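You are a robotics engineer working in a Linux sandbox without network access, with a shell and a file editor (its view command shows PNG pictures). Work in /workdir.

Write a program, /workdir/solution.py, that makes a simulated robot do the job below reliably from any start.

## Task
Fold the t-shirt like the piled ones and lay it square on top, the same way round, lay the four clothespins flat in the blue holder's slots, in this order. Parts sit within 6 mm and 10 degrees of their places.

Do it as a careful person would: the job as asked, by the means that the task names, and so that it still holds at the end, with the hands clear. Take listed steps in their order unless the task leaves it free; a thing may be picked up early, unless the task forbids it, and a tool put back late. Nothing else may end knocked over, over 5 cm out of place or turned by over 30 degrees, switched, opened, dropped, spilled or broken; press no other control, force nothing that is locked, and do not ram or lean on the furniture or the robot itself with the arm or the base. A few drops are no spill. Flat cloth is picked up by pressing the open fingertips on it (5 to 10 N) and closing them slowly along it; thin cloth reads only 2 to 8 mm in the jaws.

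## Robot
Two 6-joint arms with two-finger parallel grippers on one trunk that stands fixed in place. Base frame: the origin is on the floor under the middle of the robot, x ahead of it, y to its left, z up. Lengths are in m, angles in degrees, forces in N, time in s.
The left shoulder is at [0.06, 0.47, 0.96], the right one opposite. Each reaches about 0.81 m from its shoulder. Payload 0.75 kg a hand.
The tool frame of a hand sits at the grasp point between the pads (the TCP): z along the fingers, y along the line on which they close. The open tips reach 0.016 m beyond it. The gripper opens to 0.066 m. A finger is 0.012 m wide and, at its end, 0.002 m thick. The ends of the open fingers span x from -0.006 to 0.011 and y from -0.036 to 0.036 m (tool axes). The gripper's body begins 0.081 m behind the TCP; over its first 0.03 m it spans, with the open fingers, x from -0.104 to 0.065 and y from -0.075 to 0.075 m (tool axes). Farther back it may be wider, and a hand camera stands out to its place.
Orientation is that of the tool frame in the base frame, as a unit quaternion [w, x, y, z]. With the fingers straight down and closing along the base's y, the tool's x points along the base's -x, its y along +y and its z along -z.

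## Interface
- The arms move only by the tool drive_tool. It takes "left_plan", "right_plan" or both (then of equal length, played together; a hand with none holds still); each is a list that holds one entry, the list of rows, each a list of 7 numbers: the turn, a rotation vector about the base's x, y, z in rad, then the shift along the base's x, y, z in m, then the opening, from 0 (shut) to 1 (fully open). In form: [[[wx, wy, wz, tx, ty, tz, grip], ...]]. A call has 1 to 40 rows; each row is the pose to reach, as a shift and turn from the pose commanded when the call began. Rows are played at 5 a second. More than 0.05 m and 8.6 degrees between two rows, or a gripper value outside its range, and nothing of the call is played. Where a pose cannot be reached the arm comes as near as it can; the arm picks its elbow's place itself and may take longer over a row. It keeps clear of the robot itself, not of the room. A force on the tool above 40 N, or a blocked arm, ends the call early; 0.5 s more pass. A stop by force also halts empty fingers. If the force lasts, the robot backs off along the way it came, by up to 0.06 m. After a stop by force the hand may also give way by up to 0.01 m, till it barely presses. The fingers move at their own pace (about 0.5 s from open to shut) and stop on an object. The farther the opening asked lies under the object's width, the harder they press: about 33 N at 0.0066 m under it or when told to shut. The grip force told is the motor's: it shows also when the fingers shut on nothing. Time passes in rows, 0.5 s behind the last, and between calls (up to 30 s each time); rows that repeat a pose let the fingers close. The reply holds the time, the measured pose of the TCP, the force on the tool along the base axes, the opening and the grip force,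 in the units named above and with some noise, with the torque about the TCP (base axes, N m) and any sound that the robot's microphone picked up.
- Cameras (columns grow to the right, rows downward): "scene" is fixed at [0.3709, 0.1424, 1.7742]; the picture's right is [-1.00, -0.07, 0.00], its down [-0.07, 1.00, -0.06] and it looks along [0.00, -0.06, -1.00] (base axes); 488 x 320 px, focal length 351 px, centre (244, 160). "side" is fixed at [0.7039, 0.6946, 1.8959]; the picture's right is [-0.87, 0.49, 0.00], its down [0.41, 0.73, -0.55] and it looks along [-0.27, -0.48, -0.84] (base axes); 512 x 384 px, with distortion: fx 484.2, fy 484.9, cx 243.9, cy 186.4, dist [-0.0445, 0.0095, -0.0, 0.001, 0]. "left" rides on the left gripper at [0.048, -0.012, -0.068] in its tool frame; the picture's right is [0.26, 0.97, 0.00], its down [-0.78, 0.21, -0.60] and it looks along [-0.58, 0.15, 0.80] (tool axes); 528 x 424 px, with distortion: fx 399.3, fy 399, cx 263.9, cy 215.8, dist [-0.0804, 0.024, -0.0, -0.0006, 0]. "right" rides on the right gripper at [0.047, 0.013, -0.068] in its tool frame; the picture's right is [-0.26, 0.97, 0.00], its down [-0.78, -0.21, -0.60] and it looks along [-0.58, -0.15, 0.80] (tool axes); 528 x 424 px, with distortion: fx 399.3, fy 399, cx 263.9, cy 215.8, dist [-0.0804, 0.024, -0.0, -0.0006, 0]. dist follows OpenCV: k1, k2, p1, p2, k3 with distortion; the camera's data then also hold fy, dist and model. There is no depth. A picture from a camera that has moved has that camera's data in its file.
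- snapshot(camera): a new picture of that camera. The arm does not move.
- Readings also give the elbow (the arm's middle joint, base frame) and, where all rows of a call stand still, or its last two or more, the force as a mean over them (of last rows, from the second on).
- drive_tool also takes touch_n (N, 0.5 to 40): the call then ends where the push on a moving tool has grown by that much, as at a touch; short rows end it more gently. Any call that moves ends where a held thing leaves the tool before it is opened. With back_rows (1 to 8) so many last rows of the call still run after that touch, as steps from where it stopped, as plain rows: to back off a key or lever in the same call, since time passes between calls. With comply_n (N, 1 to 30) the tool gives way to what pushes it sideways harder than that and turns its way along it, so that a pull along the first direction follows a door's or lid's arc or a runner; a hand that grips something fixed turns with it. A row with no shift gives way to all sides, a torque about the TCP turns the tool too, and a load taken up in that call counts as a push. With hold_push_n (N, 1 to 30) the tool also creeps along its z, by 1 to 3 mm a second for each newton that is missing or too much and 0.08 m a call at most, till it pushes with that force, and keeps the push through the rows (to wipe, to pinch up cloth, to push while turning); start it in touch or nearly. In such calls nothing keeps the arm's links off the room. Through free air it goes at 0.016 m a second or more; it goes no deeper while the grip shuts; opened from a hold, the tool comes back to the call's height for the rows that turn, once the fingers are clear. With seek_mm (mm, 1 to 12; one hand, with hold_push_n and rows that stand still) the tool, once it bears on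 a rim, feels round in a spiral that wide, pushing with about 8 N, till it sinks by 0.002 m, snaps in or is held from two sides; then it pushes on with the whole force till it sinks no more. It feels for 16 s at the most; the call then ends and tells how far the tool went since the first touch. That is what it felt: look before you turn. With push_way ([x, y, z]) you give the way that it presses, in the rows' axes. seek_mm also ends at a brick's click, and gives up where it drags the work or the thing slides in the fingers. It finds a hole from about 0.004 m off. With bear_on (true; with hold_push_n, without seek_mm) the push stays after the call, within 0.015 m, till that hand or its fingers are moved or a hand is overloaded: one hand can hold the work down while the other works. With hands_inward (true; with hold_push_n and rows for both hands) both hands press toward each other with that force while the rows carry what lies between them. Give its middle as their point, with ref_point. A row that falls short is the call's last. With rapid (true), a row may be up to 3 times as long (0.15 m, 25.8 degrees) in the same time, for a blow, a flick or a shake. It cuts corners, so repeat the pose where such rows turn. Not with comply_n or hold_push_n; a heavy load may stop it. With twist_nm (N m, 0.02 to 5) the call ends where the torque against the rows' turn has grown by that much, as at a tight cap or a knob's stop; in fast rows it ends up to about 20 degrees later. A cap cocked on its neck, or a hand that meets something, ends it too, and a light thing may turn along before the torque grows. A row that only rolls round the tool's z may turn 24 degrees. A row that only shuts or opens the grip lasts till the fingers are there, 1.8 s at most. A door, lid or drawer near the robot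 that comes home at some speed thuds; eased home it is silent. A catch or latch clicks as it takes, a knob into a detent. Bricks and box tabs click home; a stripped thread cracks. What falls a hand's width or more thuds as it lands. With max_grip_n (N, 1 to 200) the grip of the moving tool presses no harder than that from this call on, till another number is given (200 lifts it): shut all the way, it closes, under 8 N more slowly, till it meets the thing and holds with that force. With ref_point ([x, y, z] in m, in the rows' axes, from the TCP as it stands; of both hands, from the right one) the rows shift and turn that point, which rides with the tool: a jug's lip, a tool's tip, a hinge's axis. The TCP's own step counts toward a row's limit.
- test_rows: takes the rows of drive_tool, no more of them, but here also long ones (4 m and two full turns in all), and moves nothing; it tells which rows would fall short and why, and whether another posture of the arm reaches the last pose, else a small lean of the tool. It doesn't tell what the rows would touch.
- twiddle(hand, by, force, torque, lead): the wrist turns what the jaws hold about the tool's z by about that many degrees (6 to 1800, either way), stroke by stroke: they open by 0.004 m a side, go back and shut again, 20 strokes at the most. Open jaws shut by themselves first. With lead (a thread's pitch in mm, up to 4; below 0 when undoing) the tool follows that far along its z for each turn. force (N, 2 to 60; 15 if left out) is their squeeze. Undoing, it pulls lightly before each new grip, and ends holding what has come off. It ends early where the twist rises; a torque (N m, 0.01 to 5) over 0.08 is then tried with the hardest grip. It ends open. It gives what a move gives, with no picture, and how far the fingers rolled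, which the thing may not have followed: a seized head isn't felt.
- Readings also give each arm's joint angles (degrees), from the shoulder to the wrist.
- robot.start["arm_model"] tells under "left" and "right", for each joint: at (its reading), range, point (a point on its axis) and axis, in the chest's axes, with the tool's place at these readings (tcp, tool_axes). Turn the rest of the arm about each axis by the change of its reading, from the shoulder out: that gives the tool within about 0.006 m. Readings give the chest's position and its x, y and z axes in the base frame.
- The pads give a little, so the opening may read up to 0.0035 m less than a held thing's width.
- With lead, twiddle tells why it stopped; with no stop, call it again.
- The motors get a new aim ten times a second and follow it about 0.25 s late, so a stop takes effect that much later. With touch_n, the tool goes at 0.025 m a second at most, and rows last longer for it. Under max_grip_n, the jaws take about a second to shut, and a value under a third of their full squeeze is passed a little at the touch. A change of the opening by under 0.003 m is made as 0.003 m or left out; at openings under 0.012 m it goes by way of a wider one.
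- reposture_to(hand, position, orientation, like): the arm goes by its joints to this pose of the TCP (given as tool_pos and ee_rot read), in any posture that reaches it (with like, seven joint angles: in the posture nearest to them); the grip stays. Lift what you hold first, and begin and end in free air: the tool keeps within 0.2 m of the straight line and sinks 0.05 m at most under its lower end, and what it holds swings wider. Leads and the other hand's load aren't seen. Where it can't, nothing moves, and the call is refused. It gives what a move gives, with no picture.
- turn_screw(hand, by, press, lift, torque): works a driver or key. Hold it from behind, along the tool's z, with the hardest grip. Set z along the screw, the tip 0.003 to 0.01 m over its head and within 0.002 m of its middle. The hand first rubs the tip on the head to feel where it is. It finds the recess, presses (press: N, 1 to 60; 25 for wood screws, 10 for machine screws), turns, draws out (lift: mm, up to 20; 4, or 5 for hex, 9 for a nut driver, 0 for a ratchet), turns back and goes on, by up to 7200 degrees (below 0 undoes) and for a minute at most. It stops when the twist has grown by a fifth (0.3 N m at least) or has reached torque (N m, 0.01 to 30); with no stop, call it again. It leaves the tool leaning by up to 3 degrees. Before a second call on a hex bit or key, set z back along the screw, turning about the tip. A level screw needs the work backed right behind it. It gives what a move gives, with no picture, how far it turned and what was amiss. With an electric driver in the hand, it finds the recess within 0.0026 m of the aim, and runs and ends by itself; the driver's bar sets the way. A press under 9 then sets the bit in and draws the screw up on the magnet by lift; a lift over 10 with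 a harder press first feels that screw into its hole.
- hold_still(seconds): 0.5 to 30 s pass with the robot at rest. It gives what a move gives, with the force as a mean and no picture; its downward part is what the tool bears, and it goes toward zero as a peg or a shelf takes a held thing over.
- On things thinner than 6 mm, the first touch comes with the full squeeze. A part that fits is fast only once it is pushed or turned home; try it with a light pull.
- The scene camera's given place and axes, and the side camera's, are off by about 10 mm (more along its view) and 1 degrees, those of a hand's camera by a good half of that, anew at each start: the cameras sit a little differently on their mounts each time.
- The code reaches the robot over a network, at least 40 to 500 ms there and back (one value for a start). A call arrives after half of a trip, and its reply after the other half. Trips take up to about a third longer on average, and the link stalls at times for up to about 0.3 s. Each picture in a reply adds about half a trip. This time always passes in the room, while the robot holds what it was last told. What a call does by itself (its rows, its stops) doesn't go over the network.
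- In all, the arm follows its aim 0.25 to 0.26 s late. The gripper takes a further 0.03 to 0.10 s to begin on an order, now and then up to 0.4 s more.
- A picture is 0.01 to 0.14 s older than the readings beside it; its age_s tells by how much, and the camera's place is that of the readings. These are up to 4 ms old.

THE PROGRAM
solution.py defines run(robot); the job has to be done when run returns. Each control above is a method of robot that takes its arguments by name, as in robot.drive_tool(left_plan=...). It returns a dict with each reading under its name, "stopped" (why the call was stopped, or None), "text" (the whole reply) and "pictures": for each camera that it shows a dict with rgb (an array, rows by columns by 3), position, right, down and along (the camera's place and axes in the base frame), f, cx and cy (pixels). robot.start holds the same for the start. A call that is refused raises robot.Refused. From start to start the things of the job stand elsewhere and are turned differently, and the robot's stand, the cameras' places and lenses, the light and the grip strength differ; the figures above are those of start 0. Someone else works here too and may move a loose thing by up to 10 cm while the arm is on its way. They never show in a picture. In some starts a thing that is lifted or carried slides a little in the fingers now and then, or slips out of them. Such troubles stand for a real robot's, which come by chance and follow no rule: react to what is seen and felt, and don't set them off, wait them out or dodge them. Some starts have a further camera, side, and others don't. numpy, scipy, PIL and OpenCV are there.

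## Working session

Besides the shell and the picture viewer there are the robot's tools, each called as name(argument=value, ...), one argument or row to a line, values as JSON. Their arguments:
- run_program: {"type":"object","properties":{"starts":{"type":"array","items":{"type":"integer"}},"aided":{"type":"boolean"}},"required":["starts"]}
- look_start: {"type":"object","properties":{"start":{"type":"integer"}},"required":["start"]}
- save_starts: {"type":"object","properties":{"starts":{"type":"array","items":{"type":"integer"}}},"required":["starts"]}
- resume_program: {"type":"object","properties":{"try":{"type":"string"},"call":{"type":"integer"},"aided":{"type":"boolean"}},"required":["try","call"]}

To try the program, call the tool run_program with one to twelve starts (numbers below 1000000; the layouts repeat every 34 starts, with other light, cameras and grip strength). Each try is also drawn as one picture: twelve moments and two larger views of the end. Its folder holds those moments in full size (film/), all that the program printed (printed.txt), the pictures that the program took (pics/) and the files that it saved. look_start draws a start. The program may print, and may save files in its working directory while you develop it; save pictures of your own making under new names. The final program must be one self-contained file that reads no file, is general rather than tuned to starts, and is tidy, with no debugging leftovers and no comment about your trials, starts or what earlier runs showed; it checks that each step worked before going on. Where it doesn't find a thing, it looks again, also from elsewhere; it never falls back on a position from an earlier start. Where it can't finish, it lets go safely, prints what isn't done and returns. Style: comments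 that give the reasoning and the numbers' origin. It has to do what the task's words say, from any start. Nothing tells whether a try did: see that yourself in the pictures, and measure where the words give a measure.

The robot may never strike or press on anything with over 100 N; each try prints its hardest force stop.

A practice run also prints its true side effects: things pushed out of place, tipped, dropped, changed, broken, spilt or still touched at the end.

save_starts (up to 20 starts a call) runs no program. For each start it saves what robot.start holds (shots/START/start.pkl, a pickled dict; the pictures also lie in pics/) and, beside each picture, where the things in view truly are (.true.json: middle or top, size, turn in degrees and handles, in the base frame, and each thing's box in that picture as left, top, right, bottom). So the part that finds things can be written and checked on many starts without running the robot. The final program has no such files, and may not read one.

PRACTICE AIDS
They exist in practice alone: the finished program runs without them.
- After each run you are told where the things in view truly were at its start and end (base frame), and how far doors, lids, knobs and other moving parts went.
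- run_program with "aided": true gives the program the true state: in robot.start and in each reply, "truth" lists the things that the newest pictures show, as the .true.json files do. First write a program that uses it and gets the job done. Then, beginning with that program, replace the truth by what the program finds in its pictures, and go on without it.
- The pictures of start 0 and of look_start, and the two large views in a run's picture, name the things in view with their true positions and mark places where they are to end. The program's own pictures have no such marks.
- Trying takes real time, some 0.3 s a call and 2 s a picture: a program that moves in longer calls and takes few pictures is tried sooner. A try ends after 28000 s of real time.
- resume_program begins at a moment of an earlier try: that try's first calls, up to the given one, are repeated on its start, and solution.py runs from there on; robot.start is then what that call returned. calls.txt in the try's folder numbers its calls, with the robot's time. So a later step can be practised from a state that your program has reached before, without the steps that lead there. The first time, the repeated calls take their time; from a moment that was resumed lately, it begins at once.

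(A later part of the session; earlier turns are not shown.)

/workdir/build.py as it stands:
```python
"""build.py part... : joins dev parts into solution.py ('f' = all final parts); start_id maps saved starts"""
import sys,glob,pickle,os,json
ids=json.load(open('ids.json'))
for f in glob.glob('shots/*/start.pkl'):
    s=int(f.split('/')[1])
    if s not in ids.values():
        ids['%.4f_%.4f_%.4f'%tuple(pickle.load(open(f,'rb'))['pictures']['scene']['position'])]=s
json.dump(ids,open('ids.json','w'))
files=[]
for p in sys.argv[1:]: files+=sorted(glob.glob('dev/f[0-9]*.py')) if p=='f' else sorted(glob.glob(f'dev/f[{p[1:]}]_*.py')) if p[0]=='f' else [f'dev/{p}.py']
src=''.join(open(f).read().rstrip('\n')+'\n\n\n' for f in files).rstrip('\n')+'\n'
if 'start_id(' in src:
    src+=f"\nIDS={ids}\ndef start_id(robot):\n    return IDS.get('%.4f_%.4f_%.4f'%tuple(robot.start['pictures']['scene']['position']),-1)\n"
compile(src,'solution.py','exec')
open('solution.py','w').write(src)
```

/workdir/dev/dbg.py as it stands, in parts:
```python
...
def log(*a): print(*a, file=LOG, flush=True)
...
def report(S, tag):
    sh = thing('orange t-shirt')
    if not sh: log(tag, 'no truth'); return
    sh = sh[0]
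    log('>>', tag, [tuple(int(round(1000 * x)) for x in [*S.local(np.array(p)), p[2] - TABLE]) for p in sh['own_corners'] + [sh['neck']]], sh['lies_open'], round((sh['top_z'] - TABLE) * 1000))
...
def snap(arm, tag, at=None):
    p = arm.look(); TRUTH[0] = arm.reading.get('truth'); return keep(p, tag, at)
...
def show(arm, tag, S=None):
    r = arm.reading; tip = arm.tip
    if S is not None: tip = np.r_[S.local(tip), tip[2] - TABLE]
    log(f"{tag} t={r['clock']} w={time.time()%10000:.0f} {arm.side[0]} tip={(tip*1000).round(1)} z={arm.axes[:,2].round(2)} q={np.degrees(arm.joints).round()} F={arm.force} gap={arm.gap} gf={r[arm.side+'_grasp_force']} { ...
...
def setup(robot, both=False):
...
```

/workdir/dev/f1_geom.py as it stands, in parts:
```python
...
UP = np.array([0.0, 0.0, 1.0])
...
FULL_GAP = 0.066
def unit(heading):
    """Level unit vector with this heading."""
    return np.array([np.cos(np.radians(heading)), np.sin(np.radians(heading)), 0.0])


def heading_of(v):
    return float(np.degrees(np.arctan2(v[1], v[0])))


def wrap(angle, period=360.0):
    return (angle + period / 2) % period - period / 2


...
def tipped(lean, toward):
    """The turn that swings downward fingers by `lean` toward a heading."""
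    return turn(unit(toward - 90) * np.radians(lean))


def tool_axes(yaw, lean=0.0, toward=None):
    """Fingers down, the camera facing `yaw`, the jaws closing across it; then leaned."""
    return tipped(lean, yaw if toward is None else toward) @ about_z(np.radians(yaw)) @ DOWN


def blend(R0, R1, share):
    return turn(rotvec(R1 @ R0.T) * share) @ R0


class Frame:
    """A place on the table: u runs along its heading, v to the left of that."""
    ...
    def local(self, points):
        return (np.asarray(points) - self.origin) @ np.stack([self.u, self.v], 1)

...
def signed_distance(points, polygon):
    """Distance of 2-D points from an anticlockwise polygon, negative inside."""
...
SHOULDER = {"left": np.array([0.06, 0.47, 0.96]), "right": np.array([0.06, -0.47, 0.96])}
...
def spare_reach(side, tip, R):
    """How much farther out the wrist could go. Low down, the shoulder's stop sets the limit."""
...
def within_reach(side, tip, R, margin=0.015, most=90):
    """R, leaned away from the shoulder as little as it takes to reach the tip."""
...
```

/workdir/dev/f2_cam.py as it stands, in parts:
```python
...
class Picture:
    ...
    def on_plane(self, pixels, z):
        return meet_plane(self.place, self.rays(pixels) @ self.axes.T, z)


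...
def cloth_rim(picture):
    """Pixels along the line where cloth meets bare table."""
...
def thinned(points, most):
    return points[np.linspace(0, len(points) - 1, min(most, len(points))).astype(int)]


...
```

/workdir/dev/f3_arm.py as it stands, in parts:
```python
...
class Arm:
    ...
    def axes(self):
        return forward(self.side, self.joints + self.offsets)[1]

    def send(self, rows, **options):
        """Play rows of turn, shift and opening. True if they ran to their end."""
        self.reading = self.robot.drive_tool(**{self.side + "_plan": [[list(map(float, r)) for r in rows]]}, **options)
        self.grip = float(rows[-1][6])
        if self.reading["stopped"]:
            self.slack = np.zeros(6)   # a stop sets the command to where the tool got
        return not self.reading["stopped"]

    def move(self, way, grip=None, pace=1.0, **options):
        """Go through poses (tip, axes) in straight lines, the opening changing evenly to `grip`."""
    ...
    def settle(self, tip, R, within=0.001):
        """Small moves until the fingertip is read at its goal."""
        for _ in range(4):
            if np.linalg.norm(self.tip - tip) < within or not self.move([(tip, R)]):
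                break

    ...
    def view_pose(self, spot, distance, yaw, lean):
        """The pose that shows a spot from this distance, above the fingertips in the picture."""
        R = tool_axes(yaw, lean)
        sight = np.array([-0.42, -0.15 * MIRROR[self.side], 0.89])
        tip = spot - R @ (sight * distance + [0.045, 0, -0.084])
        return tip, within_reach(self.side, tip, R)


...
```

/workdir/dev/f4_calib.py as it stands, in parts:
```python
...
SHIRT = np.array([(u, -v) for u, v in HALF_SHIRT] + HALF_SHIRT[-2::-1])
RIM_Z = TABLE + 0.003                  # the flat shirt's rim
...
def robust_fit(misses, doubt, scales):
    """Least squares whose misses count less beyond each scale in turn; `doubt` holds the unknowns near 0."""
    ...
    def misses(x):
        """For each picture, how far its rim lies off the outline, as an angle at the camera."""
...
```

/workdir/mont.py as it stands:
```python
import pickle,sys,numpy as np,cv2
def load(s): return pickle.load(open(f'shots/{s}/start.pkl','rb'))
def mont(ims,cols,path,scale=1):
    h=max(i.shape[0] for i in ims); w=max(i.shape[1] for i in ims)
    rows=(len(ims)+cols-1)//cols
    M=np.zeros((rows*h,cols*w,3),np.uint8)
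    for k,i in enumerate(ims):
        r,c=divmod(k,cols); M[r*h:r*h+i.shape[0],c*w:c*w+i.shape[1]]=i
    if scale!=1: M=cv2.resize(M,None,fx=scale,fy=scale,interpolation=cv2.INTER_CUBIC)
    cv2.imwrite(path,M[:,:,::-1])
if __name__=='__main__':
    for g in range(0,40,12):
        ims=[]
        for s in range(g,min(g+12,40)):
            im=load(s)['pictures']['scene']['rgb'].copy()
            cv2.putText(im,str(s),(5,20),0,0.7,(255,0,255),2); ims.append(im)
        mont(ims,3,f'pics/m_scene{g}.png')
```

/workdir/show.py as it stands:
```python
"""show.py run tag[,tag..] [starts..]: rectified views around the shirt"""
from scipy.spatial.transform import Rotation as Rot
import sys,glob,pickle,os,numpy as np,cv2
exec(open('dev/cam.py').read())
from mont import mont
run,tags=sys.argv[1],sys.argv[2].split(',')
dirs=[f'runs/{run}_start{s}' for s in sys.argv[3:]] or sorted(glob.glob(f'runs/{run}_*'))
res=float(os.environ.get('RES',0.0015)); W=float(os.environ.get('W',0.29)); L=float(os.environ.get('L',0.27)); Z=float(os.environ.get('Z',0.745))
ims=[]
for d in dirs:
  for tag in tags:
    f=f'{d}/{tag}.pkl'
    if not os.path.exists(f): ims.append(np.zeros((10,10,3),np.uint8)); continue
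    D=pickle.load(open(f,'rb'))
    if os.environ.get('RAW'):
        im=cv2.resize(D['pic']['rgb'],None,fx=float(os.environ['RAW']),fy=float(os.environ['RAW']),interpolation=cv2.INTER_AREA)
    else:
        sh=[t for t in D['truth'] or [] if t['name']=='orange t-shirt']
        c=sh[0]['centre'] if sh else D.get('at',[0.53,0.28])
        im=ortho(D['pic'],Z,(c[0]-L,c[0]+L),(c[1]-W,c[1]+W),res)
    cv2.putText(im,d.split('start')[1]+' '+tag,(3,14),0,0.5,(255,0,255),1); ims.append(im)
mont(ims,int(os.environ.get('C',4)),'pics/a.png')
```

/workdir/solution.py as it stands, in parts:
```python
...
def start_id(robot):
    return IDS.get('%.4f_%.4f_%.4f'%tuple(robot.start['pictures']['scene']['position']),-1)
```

View /workdir/pics/b.png

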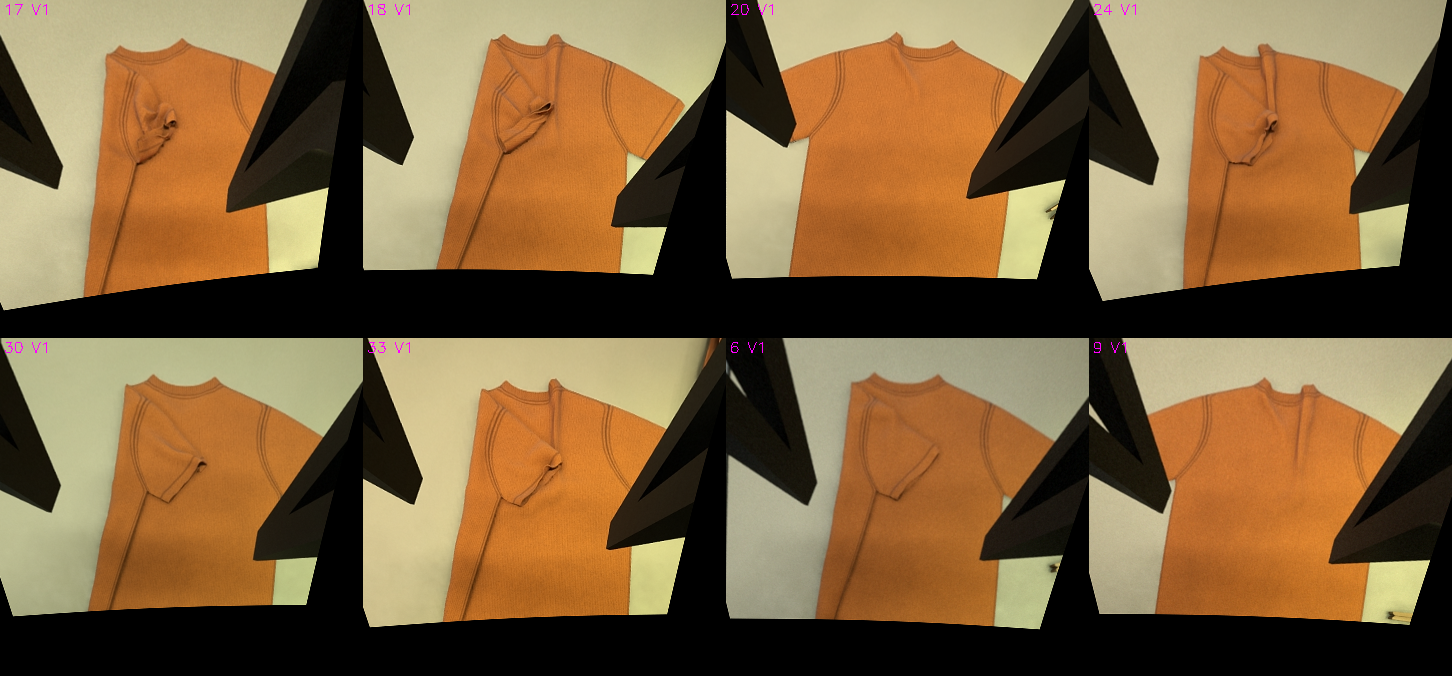

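View /workdir/pics/a.png

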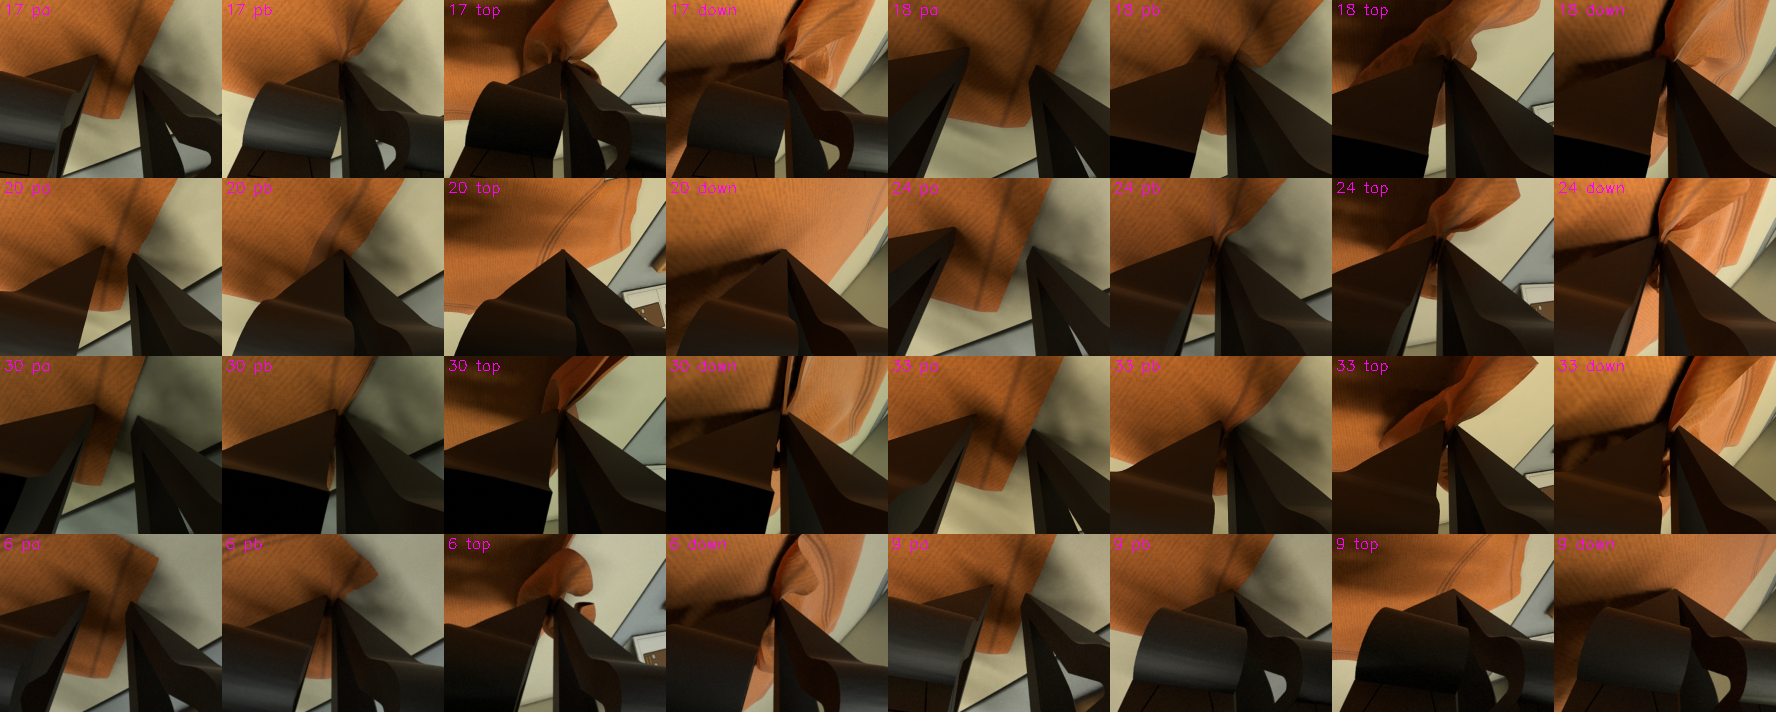

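```bash
cd /workdir
cat > dev/xc.py <<'E'
def refit(pictures, frame, spot, radius, polygon=SHIRT):
    points = np.concatenate([p.on_plane(cloth_rim(p), RIM_Z) for p in pictures])
    points = thinned(points[np.linalg.norm(points[:, :2] - frame(*spot)[:2], axis=1) < radius], 200)
    def moved(x):
        yaw = frame.yaw + np.degrees(x[2]); o = frame(*spot) + [x[0], x[1], 0] - spot[0] * unit(yaw) - spot[1] * unit(yaw + 90)
        return Frame(o[0], o[1], yaw)
    x = robust_fit(lambda x: signed_distance(moved(x).local(points), polygon), np.array([0.02, 0.02, 0.15]), (0.02, 0.008, 0.003))
    log('  refit', len(points), (x * [1000, 1000, 57.3]).round(1), np.median(abs(signed_distance(moved(x).local(points), polygon))).round(4))
    return moved(x)
def pinch_axes(arm, spot, inward, hand, tilt):
    """hand=+1: camera faces 90 deg left of inward"""
    yaw = inward + 90 * hand
    out = wrap(heading_of(spot - SHOULDER[arm.side]) - yaw)
    for lean in range(0, 41):
        R = tipped(lean, yaw if abs(out) < 90 else yaw + 180) @ tool_axes(yaw, tilt, inward)
        if spare_reach(arm.side, spot, R) > 0.015: break
    return R
def edge_pinch(arm, edge, inward, hand, S, gap=0.022, outside=0.004, tilt=8, push=6, tag='p'):
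    spot = edge + unit(inward) * (gap / 2 - outside); op = gap / FULL_GAP
    R = pinch_axes(arm, spot, inward, hand, tilt)
    arm.move([(spot + UP * 0.06, R)], grip=op)
    arm.move([(spot + UP * 0.022, R)])
    arm.move([(spot + UP * 0.013, R)]); arm.settle(spot + UP * 0.013, R, 0.0015); show(arm, 'hover', S)
    arm.move([(spot + UP * 0.006, R)]); show(arm, 'low', S)
    wig = arm.axes[:, 0] * [1, 1, 0] * 0.0003; n = 5
    arm.send([[0] * 6 + [op]] * 3 + [[0, 0, 0, *(wig * (k % 2 * 2 - 1)), op * (1 - k / n)] for k in range(1, n + 1)] + [[0] * 7], hold_push_n=push, push_way=[0, 0, -1]); show(arm, 'pinch', S)
    return R
def carry(arm, start, end, R0, R1, arc, S, T, zend=0.02, bow=np.zeros(3), tag='f'):
    mid, half = (start + end) / 2, (start - end) / 2; r = np.linalg.norm(half)
    way = []
    for a in np.arange(15, 181, 15):
        p = mid + half * np.cos(np.radians(a)) + (UP * arc * r + bow) * np.sin(np.radians(a)) + UP * (0.008 + (zend - 0.008) * a / 180)
        way.append((p, within_reach(arm.side, p, blend(R0, R1, a / 180))))
    arm.move(way); show(arm, 'down', S)
def release(arm, S, op=0.22):
    R, p = arm.axes, arm.tip
    arm.send([[0] * 6 + [op]])
    back = -R[:, 2] * [1, 1, 0]; back /= max(np.linalg.norm(back), 0.3)
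    way = [p + back * 0.025 + UP * 0.008, p + back * 0.035 + UP * 0.06]
    arm.move([(w, within_reach(arm.side, w, R)) for w in way], pace=0.6)
CUFF0, CUFF1 = np.array([0.250, 0.204]), np.array([0.342, 0.261])
def fold_edge(L, S, T, sg, u, du, F, arc=0.8, slack=0.012, tag='h'):
    R0 = edge_pinch(L, S(u, sg * 0.166), S.yaw - sg * 90, sg, S)
    R1 = tool_axes(S.yaw, 45, S.yaw + sg * 90)
    carry(L, S(u, sg * 0.159), S(u + du, sg * (2 * F - 0.166 + 0.008 + slack)), R0, R1, arc, S, T)
    release(L, S)
def fold_cuff(L, S, T, sg, s, du, F, arc=0.6, bow=0.0, slack=0.012, tag='c', tn=32):
    u, w = CUFF0 + s * (CUFF1 - CUFF0)
    L.move([L.view_pose(S(u, sg * w), 0.2, S.yaw + sg * 32, 0)], grip=1)
    C = refit([snap(L, tag + 'v')], S, (u, sg * w), 0.075); report(T, tag + 'v')
    R0 = edge_pinch(L, C(u, sg * w), C.yaw + sg * (32 - 90), sg, S)
    R1 = tool_axes(S.yaw - sg * tn, 45, S.yaw - sg * tn + sg * 90)
    u1, w1 = u + 0.527 * 0.008, w - 0.85 * 0.008
    carry(L, C(u1, sg * w1), S(u1 + du, sg * (2 * F - w1 + slack)), R0, R1, arc, S, T, bow=S.u * bow)
    release(L, S)
def overview(L, S, T, tag):
    L.move([L.view_pose(S(0.14, 0.02), 0.44, S.yaw - 15, -12)], grip=1)
    p = snap(L, tag); report(T, tag); return p
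E
cat > dev/x2.py <<'E'
V = {  # first edge (u, du) or None ; cuff (s, du, arc, bow)
 9:  (None, (0.3, -0.03, 0.8, 0)),
 18: (None, (0.15, -0.02, 0.85, 0)),
 33: (None, (0.3, -0.01, 0.8, -0.06)),
 30: ((0.015, 0.02), (0.5, 0, 0.6, 0)),
 6:  ((0.05, 0.015), (0.5, 0, 0.6, 0)),
 24: ((0.11, 0.0), (0.5, 0, 0.6, 0)),
 17: ((0.22, 0.0), None),
 20: ((0.015, 0.0), (0.5, 0, 0.45, 0)),
}
def run(robot):
    L, _, S, T = setup(robot)
    e, c = V[start_id(robot)]; log(e, c); F = 0.092
    if e: fold_edge(L, S, T, 1, *e, F); overview(L, S, T, 'V0')
    if c: fold_cuff(L, S, T, 1, c[0], c[1], F, c[2], c[3]); overview(L, S, T, 'V1')
E
python3 build.py f dbg xc x2
```

```text
(no output)
```

run_program(
  starts=[9,18,33,30,6,24,17,20],
  aided=true,
)

```text
start 9: the program ran to its end; ended at 46 s after 28 calls; force stops 0; side effects: none; picture: runs/010_start9/film.png
truly, at the start (base frame, m): orange t-shirt middle [0.452, 0.281, 0.742], its own corners (two of the hem, then the upper outer ends) [[0.214, 0.124, 0.742], [0.228, 0.457, 0.742], [0.577, 0.528, 0.743], [0.556, 0.024, 0.743]], the middle of its top edge [0.655, 0.273, 0.742], 100% lying open; blue holder middle [0.286, -0.257, 0.746], turned -179.0 degrees; clothespin middle [0.271, 0.03, 0.748], turned 84.0 degrees; clothespin middle [0.253, -0.106, 0.748], turned -101.0 degrees; clothespin middle [0.33, -0.106, 0.748], turned 127.0 degrees; clothespin middle [0.439, 0.002, 0.748], turned 161.0 degrees; folded orange t-shirt middle [0.508, -0.198, 0.771], turned -87.0 degrees; folded orange t-shirt middle [0.519, -0.192, 0.75], turned -89.0 degrees
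truly, at the end (base frame, m): orange t-shirt middle [0.444, 0.259, 0.745], its own corners (two of the hem, then the upper outer ends) [[0.216, 0.124, 0.742], [0.224, 0.435, 0.765], [0.523, 0.265, 0.746], [0.562, 0.031, 0.742]], the middle of its top edge [0.648, 0.284, 0.742], 82% lying open; blue holder middle [0.286, -0.257, 0.746], turned -179.0 degrees; clothespin middle [0.271, 0.03, 0.748], turned 84.0 degrees; clothespin middle [0.253, -0.106, 0.748], turned -101.0 degrees; clothespin middle [0.33, -0.106, 0.748], turned 127.0 degrees; clothespin middle [0.439, 0.002, 0.748], turned 161.0 degrees; folded orange t-shirt middle [0.508, -0.198, 0.771], turned -87.0 degrees; folded orange t-shirt middle [0.519, -0.192, 0.75], turned -89.0 degrees

start 18: the program ran to its end; ended at 43 s after 28 calls; force stops 0; side effects: none; picture: runs/010_start18/film.png
truly, at the start (base frame, m): orange t-shirt middle [0.47, 0.326, 0.742], its own corners (two of the hem, then the upper outer ends) [[0.23, 0.172, 0.742], [0.248, 0.505, 0.742], [0.599, 0.571, 0.743], [0.571, 0.068, 0.743]], the middle of its top edge [0.672, 0.315, 0.742], 100% lying open; blue holder middle [0.283, -0.195, 0.746], turned -92.0 degrees; clothespin middle [0.401, -0.199, 0.748], turned -113.0 degrees; clothespin middle [0.281, 0.02, 0.748], turned -68.0 degrees; clothespin middle [0.348, -0.021, 0.748], turned 95.0 degrees; clothespin middle [0.399, 0.018, 0.748], turned -74.0 degrees; folded orange t-shirt middle [0.584, -0.099, 0.771], turned -115.0 degrees; folded orange t-shirt middle [0.593, -0.094, 0.75], turned -117.0 degrees
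truly, at the end (base frame, m): orange t-shirt middle [0.461, 0.304, 0.745], its own corners (two of the hem, then the upper outer ends) [[0.231, 0.172, 0.742], [0.247, 0.494, 0.759], [0.552, 0.276, 0.749], [0.578, 0.076, 0.742]], the middle of its top edge [0.662, 0.329, 0.742], 82% lying open; blue holder middle [0.283, -0.195, 0.746], turned -92.0 degrees; clothespin middle [0.401, -0.199, 0.748], turned -113.0 degrees; clothespin middle [0.281, 0.02, 0.748], turned -68.0 degrees; clothespin middle [0.348, -0.021, 0.748], turned 95.0 degrees; clothespin middle [0.399, 0.018, 0.748], turned -74.0 degrees; folded orange t-shirt middle [0.584, -0.099, 0.771], turned -115.0 degrees; folded orange t-shirt middle [0.593, -0.094, 0.75], turned -117.0 degrees

start 33: the program ran to its end; ended at 39 s after 24 calls; force stops 0; side effects: none; picture: runs/010_start33/film.png
truly, at the start (base frame, m): orange t-shirt middle [0.438, 0.225, 0.742], its own corners (two of the hem, then the upper outer ends) [[0.209, 0.056, 0.742], [0.204, 0.389, 0.742], [0.55, 0.479, 0.743], [0.556, -0.023, 0.743]], the middle of its top edge [0.641, 0.228, 0.742], 100% lying open; blue holder middle [0.286, -0.255, 0.746], turned -79.0 degrees; clothespin middle [0.251, -0.063, 0.748], turned 94.0 degrees; clothespin middle [0.302, -0.114, 0.748], turned -94.0 degrees; clothespin middle [0.354, -0.117, 0.748], turned 87.0 degrees; clothespin middle [0.411, -0.098, 0.748], turned -64.0 degrees; folded orange t-shirt middle [0.604, -0.144, 0.771], turned -105.0 degrees; folded orange t-shirt middle [0.614, -0.143, 0.75], turned -107.0 degrees
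truly, at the end (base frame, m): orange t-shirt middle [0.427, 0.203, 0.746], its own corners (two of the hem, then the upper outer ends) [[0.211, 0.056, 0.742], [0.198, 0.339, 0.754], [0.53, 0.201, 0.745], [0.569, -0.005, 0.743]], the middle of its top edge [0.614, 0.257, 0.742], 78% lying open; blue holder middle [0.286, -0.255, 0.746], turned -79.0 degrees; clothespin middle [0.251, -0.063, 0.748], turned 94.0 degrees; clothespin middle [0.302, -0.114, 0.748], turned -94.0 degrees; clothespin middle [0.354, -0.117, 0.748], turned 87.0 degrees; clothespin middle [0.411, -0.098, 0.748], turned -64.0 degrees; folded orange t-shirt middle [0.604, -0.144, 0.771], turned -105.0 degrees; folded orange t-shirt middle [0.614, -0.143, 0.75], turned -107.0 degrees

start 30: the program ran to its end; ended at 62 s after 37 calls; force stops 0; side effects: none; picture: runs/010_start30/film.png
truly, at the start (base frame, m): orange t-shirt middle [0.497, 0.295, 0.742], its own corners (two of the hem, then the upper outer ends) [[0.271, 0.121, 0.742], [0.26, 0.454, 0.742], [0.603, 0.552, 0.743], [0.621, 0.047, 0.743]], the middle of its top edge [0.7, 0.303, 0.742], 100% lying open; blue holder middle [0.283, -0.248, 0.746], turned 13.0 degrees; clothespin middle [0.373, -0.021, 0.748], turned 61.0 degrees; clothespin middle [0.281, -0.11, 0.748], turned -83.0 degrees; clothespin middle [0.265, -0.026, 0.748], turned 180.0 degrees; clothespin middle [0.377, -0.097, 0.748], turned 11.0 degrees; folded orange t-shirt middle [0.59, -0.137, 0.771], turned -105.0 degrees; folded orange t-shirt middle [0.599, -0.137, 0.75], turned -108.0 degrees
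truly, at the end (base frame, m): orange t-shirt middle [0.487, 0.27, 0.744], its own corners (two of the hem, then the upper outer ends) [[0.26, 0.132, 0.742], [0.293, 0.325, 0.756], [0.578, 0.243, 0.762], [0.609, 0.053, 0.742]], the middle of its top edge [0.684, 0.302, 0.742], 78% lying open; blue holder middle [0.283, -0.248, 0.746], turned 13.0 degrees; clothespin middle [0.373, -0.021, 0.748], turned 61.0 degrees; clothespin middle [0.281, -0.11, 0.748], turned -83.0 degrees; clothespin middle [0.265, -0.026, 0.748], turned 180.0 degrees; clothespin middle [0.377, -0.097, 0.748], turned 11.0 degrees; folded orange t-shirt middle [0.59, -0.137, 0.771], turned -105.0 degrees; folded orange t-shirt middle [0.599, -0.137, 0.75], turned -108.0 degrees

start 6: the program ran to its end; ended at 74 s after 37 calls; force stops 0; side effects: none; picture: runs/010_start6/film.png
truly, at the start (base frame, m): orange t-shirt middle [0.494, 0.239, 0.742], its own corners (two of the hem, then the upper outer ends) [[0.255, 0.083, 0.742], [0.271, 0.416, 0.742], [0.621, 0.485, 0.743], [0.597, -0.019, 0.743]], the middle of its top edge [0.697, 0.229, 0.742], 100% lying open; blue holder middle [0.322, -0.287, 0.746], turned 168.0 degrees; clothespin middle [0.298, -0.042, 0.748], turned -112.0 degrees; clothespin middle [0.266, -0.176, 0.748], turned -16.0 degrees; clothespin middle [0.41, -0.047, 0.748], turned 104.0 degrees; clothespin middle [0.344, -0.157, 0.748], turned -94.0 degrees; folded orange t-shirt middle [0.603, -0.251, 0.771], turned -79.0 degrees; folded orange t-shirt middle [0.614, -0.238, 0.75], turned -82.0 degrees
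truly, at the end (base frame, m): orange t-shirt middle [0.484, 0.215, 0.745], its own corners (two of the hem, then the upper outer ends) [[0.248, 0.091, 0.742], [0.28, 0.272, 0.753], [0.595, 0.192, 0.745], [0.593, -0.01, 0.742]], the middle of its top edge [0.683, 0.239, 0.742], 79% lying open; blue holder middle [0.322, -0.287, 0.746], turned 168.0 degrees; clothespin middle [0.298, -0.042, 0.748], turned -112.0 degrees; clothespin middle [0.266, -0.176, 0.748], turned -16.0 degrees; clothespin middle [0.41, -0.047, 0.748], turned 104.0 degrees; clothespin middle [0.344, -0.157, 0.748], turned -94.0 degrees; folded orange t-shirt middle [0.603, -0.251, 0.771], turned -79.0 degrees; folded orange t-shirt middle [0.614, -0.238, 0.75], turned -82.0 degrees

start 24: the program ran to its end; ended at 66 s after 38 calls; force stops 0; side effects: none; picture: runs/010_start24/film.png
truly, at the start (base frame, m): orange t-shirt middle [0.503, 0.28, 0.742], its own corners (two of the hem, then the upper outer ends) [[0.286, 0.094, 0.742], [0.258, 0.426, 0.742], [0.596, 0.541, 0.743], [0.639, 0.038, 0.743]], the middle of its top edge [0.705, 0.297, 0.742], 100% lying open; blue holder middle [0.308, -0.233, 0.746], turned 22.0 degrees; clothespin middle [0.234, -0.026, 0.748], turned 75.0 degrees; clothespin middle [0.293, -0.071, 0.748], turned -89.0 degrees; clothespin middle [0.37, -0.014, 0.748], turned 102.0 degrees; clothespin middle [0.503, -0.037, 0.748], turned 16.0 degrees; folded orange t-shirt middle [0.527, -0.201, 0.771], turned -86.0 degrees; folded orange t-shirt middle [0.54, -0.195, 0.75], turned -88.0 degrees
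truly, at the end (base frame, m): orange t-shirt middle [0.497, 0.252, 0.746], its own corners (two of the hem, then the upper outer ends) [[0.283, 0.098, 0.742], [0.319, 0.362, 0.767], [0.603, 0.243, 0.746], [0.639, 0.047, 0.742]], the middle of its top edge [0.688, 0.305, 0.742], 76% lying open; blue holder middle [0.308, -0.233, 0.746], turned 22.0 degrees; clothespin middle [0.234, -0.026, 0.748], turned 75.0 degrees; clothespin middle [0.293, -0.071, 0.748], turned -89.0 degrees; clothespin middle [0.37, -0.014, 0.748], turned 102.0 degrees; clothespin middle [0.503, -0.037, 0.748], turned 16.0 degrees; folded orange t-shirt middle [0.527, -0.201, 0.771], turned -86.0 degrees; folded orange t-shirt middle [0.54, -0.195, 0.75], turned -88.0 degrees

start 17: the program ran to its end; ended at 44 s after 24 calls; force stops 0; side effects: none; picture: runs/010_start17/film.png
truly, at the start (base frame, m): orange t-shirt middle [0.495, 0.208, 0.742], its own corners (two of the hem, then the upper outer ends) [[0.277, 0.025, 0.742], [0.251, 0.357, 0.742], [0.59, 0.469, 0.743], [0.629, -0.034, 0.743]], the middle of its top edge [0.697, 0.224, 0.742], 100% lying open; blue holder middle [0.289, -0.309, 0.746], turned -82.0 degrees; clothespin middle [0.324, -0.051, 0.748], turned 109.0 degrees; clothespin middle [0.254, -0.03, 0.748], turned -71.0 degrees; clothespin middle [0.256, -0.148, 0.748], turned 64.0 degrees; clothespin middle [0.391, -0.198, 0.748], turned -75.0 degrees; folded orange t-shirt middle [0.63, -0.215, 0.771], turned -70.0 degrees; folded orange t-shirt middle [0.639, -0.206, 0.75], turned -72.0 degrees
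truly, at the end (base frame, m): orange t-shirt middle [0.487, 0.192, 0.745], its own corners (two of the hem, then the upper outer ends) [[0.276, 0.026, 0.742], [0.303, 0.347, 0.742], [0.487, 0.381, 0.741], [0.629, -0.025, 0.742]], the middle of its top edge [0.687, 0.235, 0.742], 86% lying open; blue holder middle [0.289, -0.309, 0.746], turned -82.0 degrees; clothespin middle [0.324, -0.051, 0.748], turned 109.0 degrees; clothespin middle [0.254, -0.03, 0.748], turned -71.0 degrees; clothespin middle [0.256, -0.148, 0.748], turned 64.0 degrees; clothespin middle [0.391, -0.198, 0.748], turned -75.0 degrees; folded orange t-shirt middle [0.63, -0.215, 0.771], turned -70.0 degrees; folded orange t-shirt middle [0.639, -0.206, 0.75], turned -72.0 degrees

start 20: the program ran to its end; ended at 64 s after 37 calls; force stops 0; side effects: none; picture: runs/010_start20/film.png
truly, at the start (base frame, m): orange t-shirt middle [0.504, 0.249, 0.742], its own corners (two of the hem, then the upper outer ends) [[0.267, 0.091, 0.742], [0.278, 0.423, 0.742], [0.627, 0.497, 0.743], [0.61, -0.007, 0.743]], the middle of its top edge [0.707, 0.242, 0.742], 100% lying open; blue holder middle [0.377, -0.292, 0.746], turned 170.0 degrees; clothespin middle [0.29, -0.132, 0.748], turned 73.0 degrees; clothespin middle [0.353, -0.052, 0.748], turned -90.0 degrees; clothespin middle [0.44, -0.036, 0.748], turned -56.0 degrees; clothespin middle [0.533, -0.085, 0.748], turned 155.0 degrees; folded orange t-shirt middle [0.587, -0.249, 0.771], turned -89.0 degrees; folded orange t-shirt middle [0.597, -0.245, 0.75], turned -91.0 degrees
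truly, at the end (base frame, m): orange t-shirt middle [0.483, 0.215, 0.745], its own corners (two of the hem, then the upper outer ends) [[0.246, 0.102, 0.742], [0.278, 0.295, 0.758], [0.586, 0.185, 0.753], [0.576, -0.015, 0.742]], the middle of its top edge [0.68, 0.224, 0.742], 78% lying open; blue holder middle [0.377, -0.292, 0.746], turned 170.0 degrees; clothespin middle [0.29, -0.132, 0.748], turned 73.0 degrees; clothespin middle [0.353, -0.052, 0.748], turned -90.0 degrees; clothespin middle [0.44, -0.036, 0.748], turned -56.0 degrees; clothespin middle [0.533, -0.085, 0.748], turned 155.0 degrees; folded orange t-shirt middle [0.587, -0.249, 0.771], turned -89.0 degrees; folded orange t-shirt middle [0.597, -0.245, 0.75], turned -91.0 degrees
```

```bash
cd /workdir && grep -e '>> V' -e ^pinch -e refit -e ^low runs/010_*/log.txt | sed 's/runs.010_start//; s/.log.txt//; s/t=.* l tip/tip/; s/q=.*F=/F=/' | cut -c1-150; C=6 RES=0.0019 W=0.26 python3 show.py 010 V0,V1
```

```text
17:low tip=[220.6 160.6   4.5] z=[ 0.01 -0.14 -0.99] F=[-4.1 -0.3  1.5] gap=0.0223 gf=0.1 
17:pinch tip=[225.4 160.3   2.1] z=[ 0.03 -0.15 -0.99] F=[-4.2  2.2  9. ] gap=0.0014 gf=22.5 
17:>> V0 [(-1, -165, 2), (51, 153, 2), (237, 173, 1), (348, -243, 2), (425, 12, 2)] 0.86 27
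18:  refit 200 [-1.4  0.3  0.1] 0.0001
18:low tip=[269.5 206.8  10.8] z=[ 0.08 -0.12 -0.99] F=[-4.9 -0.1  0.3] gap=0.0221 gf=0.0 
18:pinch tip=[274.4 206.5   2.9] z=[ 0.1  -0.12 -0.99] F=[-2.2  0.   7.4] gap=0.0027 gf=32.9 
18:>> V1 [(1, -167, 2), (0, 156, 19), (316, -45, 9), (353, -244, 2), (423, 13, 2)] 0.82 31
20:low tip=[ 14.7 159.5   6.9] z=[-0.01 -0.14 -0.99] F=[0.1 1.2 1.6] gap=0.0221 gf=0.0 
20:pinch tip=[ 14.4 158.8   4. ] z=[-0.01 -0.14 -0.99] F=[-0.2  0.9  9.1] gap=0.0022 gf=22.9 
20:>> V0 [(-9, -155, 2), (6, 38, 19), (295, 230, 2), (336, -247, 2), (426, 6, 2)] 0.92 26
20:  refit 200 [-46.6 -32.2  18.2] 0.0002
20:low tip=[259.2 194.2   8.2] z=[ 0.12 -0.09 -0.99] F=[-1.7  0.9  2. ] gap=0.0221 gf=0.1 
20:pinch tip=[262.  193.4   6.3] z=[ 0.13 -0.09 -0.99] F=[-3.7  0.4  6.3] gap=0.0025 gf=29.9 
20:>> V1 [(-21, -156, 2), (4, 38, 18), (316, -61, 13), (313, -261, 2), (408, -19, 2)] 0.78 31
24:low tip=[108.6 158.8   5.2] z=[ 0.01 -0.14 -0.99] F=[1.2 0.1 0.8] gap=0.0216 gf=0.1 
24:pinch tip=[108.  157.5   2.5] z=[ 0.01 -0.14 -0.99] F=[0.2 0.1 5.5] gap=0.0014 gf=28.0 
24:>> V0 [(-3, -162, 2), (52, 105, 21), (292, 237, 2), (346, -246, 2), (426, 9, 2)] 0.92 36
24:  refit 200 [-46.1 -31.4  15.2] 0.0002
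24:low tip=[254.8 199.4   8.4] z=[ 0.12 -0.08 -0.99] F=[-4.7 -0.5  1.8] gap=0.0224 gf=0.0 
24:pinch tip=[260.1 198.3   3.2] z=[ 0.13 -0.09 -0.99] F=[-3.7 -0.6  7.4] gap=0.0027 gf=9.6 
24:>> V1 [(-3, -162, 2), (56, 98, 27), (328, -45, 6), (348, -243, 2), (418, 9, 2)] 0.76 35
30:low tip=[ 14.4 158.9   5.7] z=[ 0.   -0.14 -0.99] F=[0.8 1.4 1.8] gap=0.0217 gf=0.0 
30:pinch tip=[ 14.8 158.    3.1] z=[ 0.01 -0.14 -0.99] F=[-0.5  0.8  7.6] gap=0.0023 gf=12.5 
30:>> V0 [(-10, -155, 2), (29, 42, 18), (322, 246, 1), (335, -249, 2), (427, 3, 2)] 0.96 27
30:  refit 200 [-20.8 -11.5   9.3] 0.0001
30:low tip=[284.6 213.1   6.5] z=[ 0.1  -0.11 -0.99] F=[0.3 0.2 1. ] gap=0.022 gf=0.1 
30:pinch tip=[285.5 212.5   4.9] z=[ 0.1  -0.11 -0.99] F=[-0.8  0.7  7.4] gap=0.0026 gf=20.1 
30:>> V1 [(-11, -155, 2), (29, 36, 16), (311, -56, 22), (335, -247, 2), (419, 0, 2)] 0.78 31
33:  refit 200 [-2.1  0.7 -0.1] 0.0002
33:low tip=[279.  212.6   5.2] z=[ 0.07 -0.11 -0.99] F=[-3.5  1.3  1.7] gap=0.0221 gf=0.1 
33:pinch tip=[283.1 212.    2.7] z=[ 0.09 -0.12 -0.99] F=[-4.5  0.4  8.7] gap=0.0026 gf=32.7 
33:>> V1 [(2, -167, 2), (-7, 117, 14), (323, -26, 5), (360, -232, 3), (408, 29, 2)] 0.78 35
6:low tip=[ 51.7 158.    5.8] z=[ 0.   -0.14 -0.99] F=[-1.1  1.5  1.7] gap=0.022 gf=0.0 
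6:pinch tip=[ 52.4 158.2   4.5] z=[ 0.   -0.14 -0.99] F=[-2.7  1.3  7.7] gap=0.0032 gf=3.7 
6:>> V0 [(-8, -158, 2), (21, 31, 15), (310, 245, 2), (340, -246, 2), (425, 8, 2)] 0.94 29
6:  refit 200 [-32.1 -11.8  10.3] 0.0002
6:low tip=[271.7 212.4   7.9] z=[ 0.1  -0.11 -0.99] F=[0.5 0.  2.5] gap=0.022 gf=0.4 
6:pinch tip=[272.6 211.9   7.6] z=[ 0.1  -0.11 -0.99] F=[-1.8  0.9  6.7] gap=0.0022 gf=33.0 
6:>> V1 [(-8, -159, 2), (16, 23, 13), (334, -42, 5), (342, -244, 2), (420, 9, 2)] 0.79 32
9:  refit 200 [-2.3  0.4  0.3] 0.0002
9:low tip=[282.5 216.   12. ] z=[ 0.08 -0.12 -0.99] F=[ 1.3 -0.1  1.5] gap=0.0222 gf=0.0 
9:pinch tip=[282.4 214.    5.1] z=[ 0.08 -0.12 -0.99] F=[ 1.  -0.8  5.5] gap=0.0026 gf=21.6 
9:>> V1 [(2, -167, 2), (-3, 145, 25), (303, -13, 6), (351, -246, 2), (427, 11, 2)] 0.82 35
```

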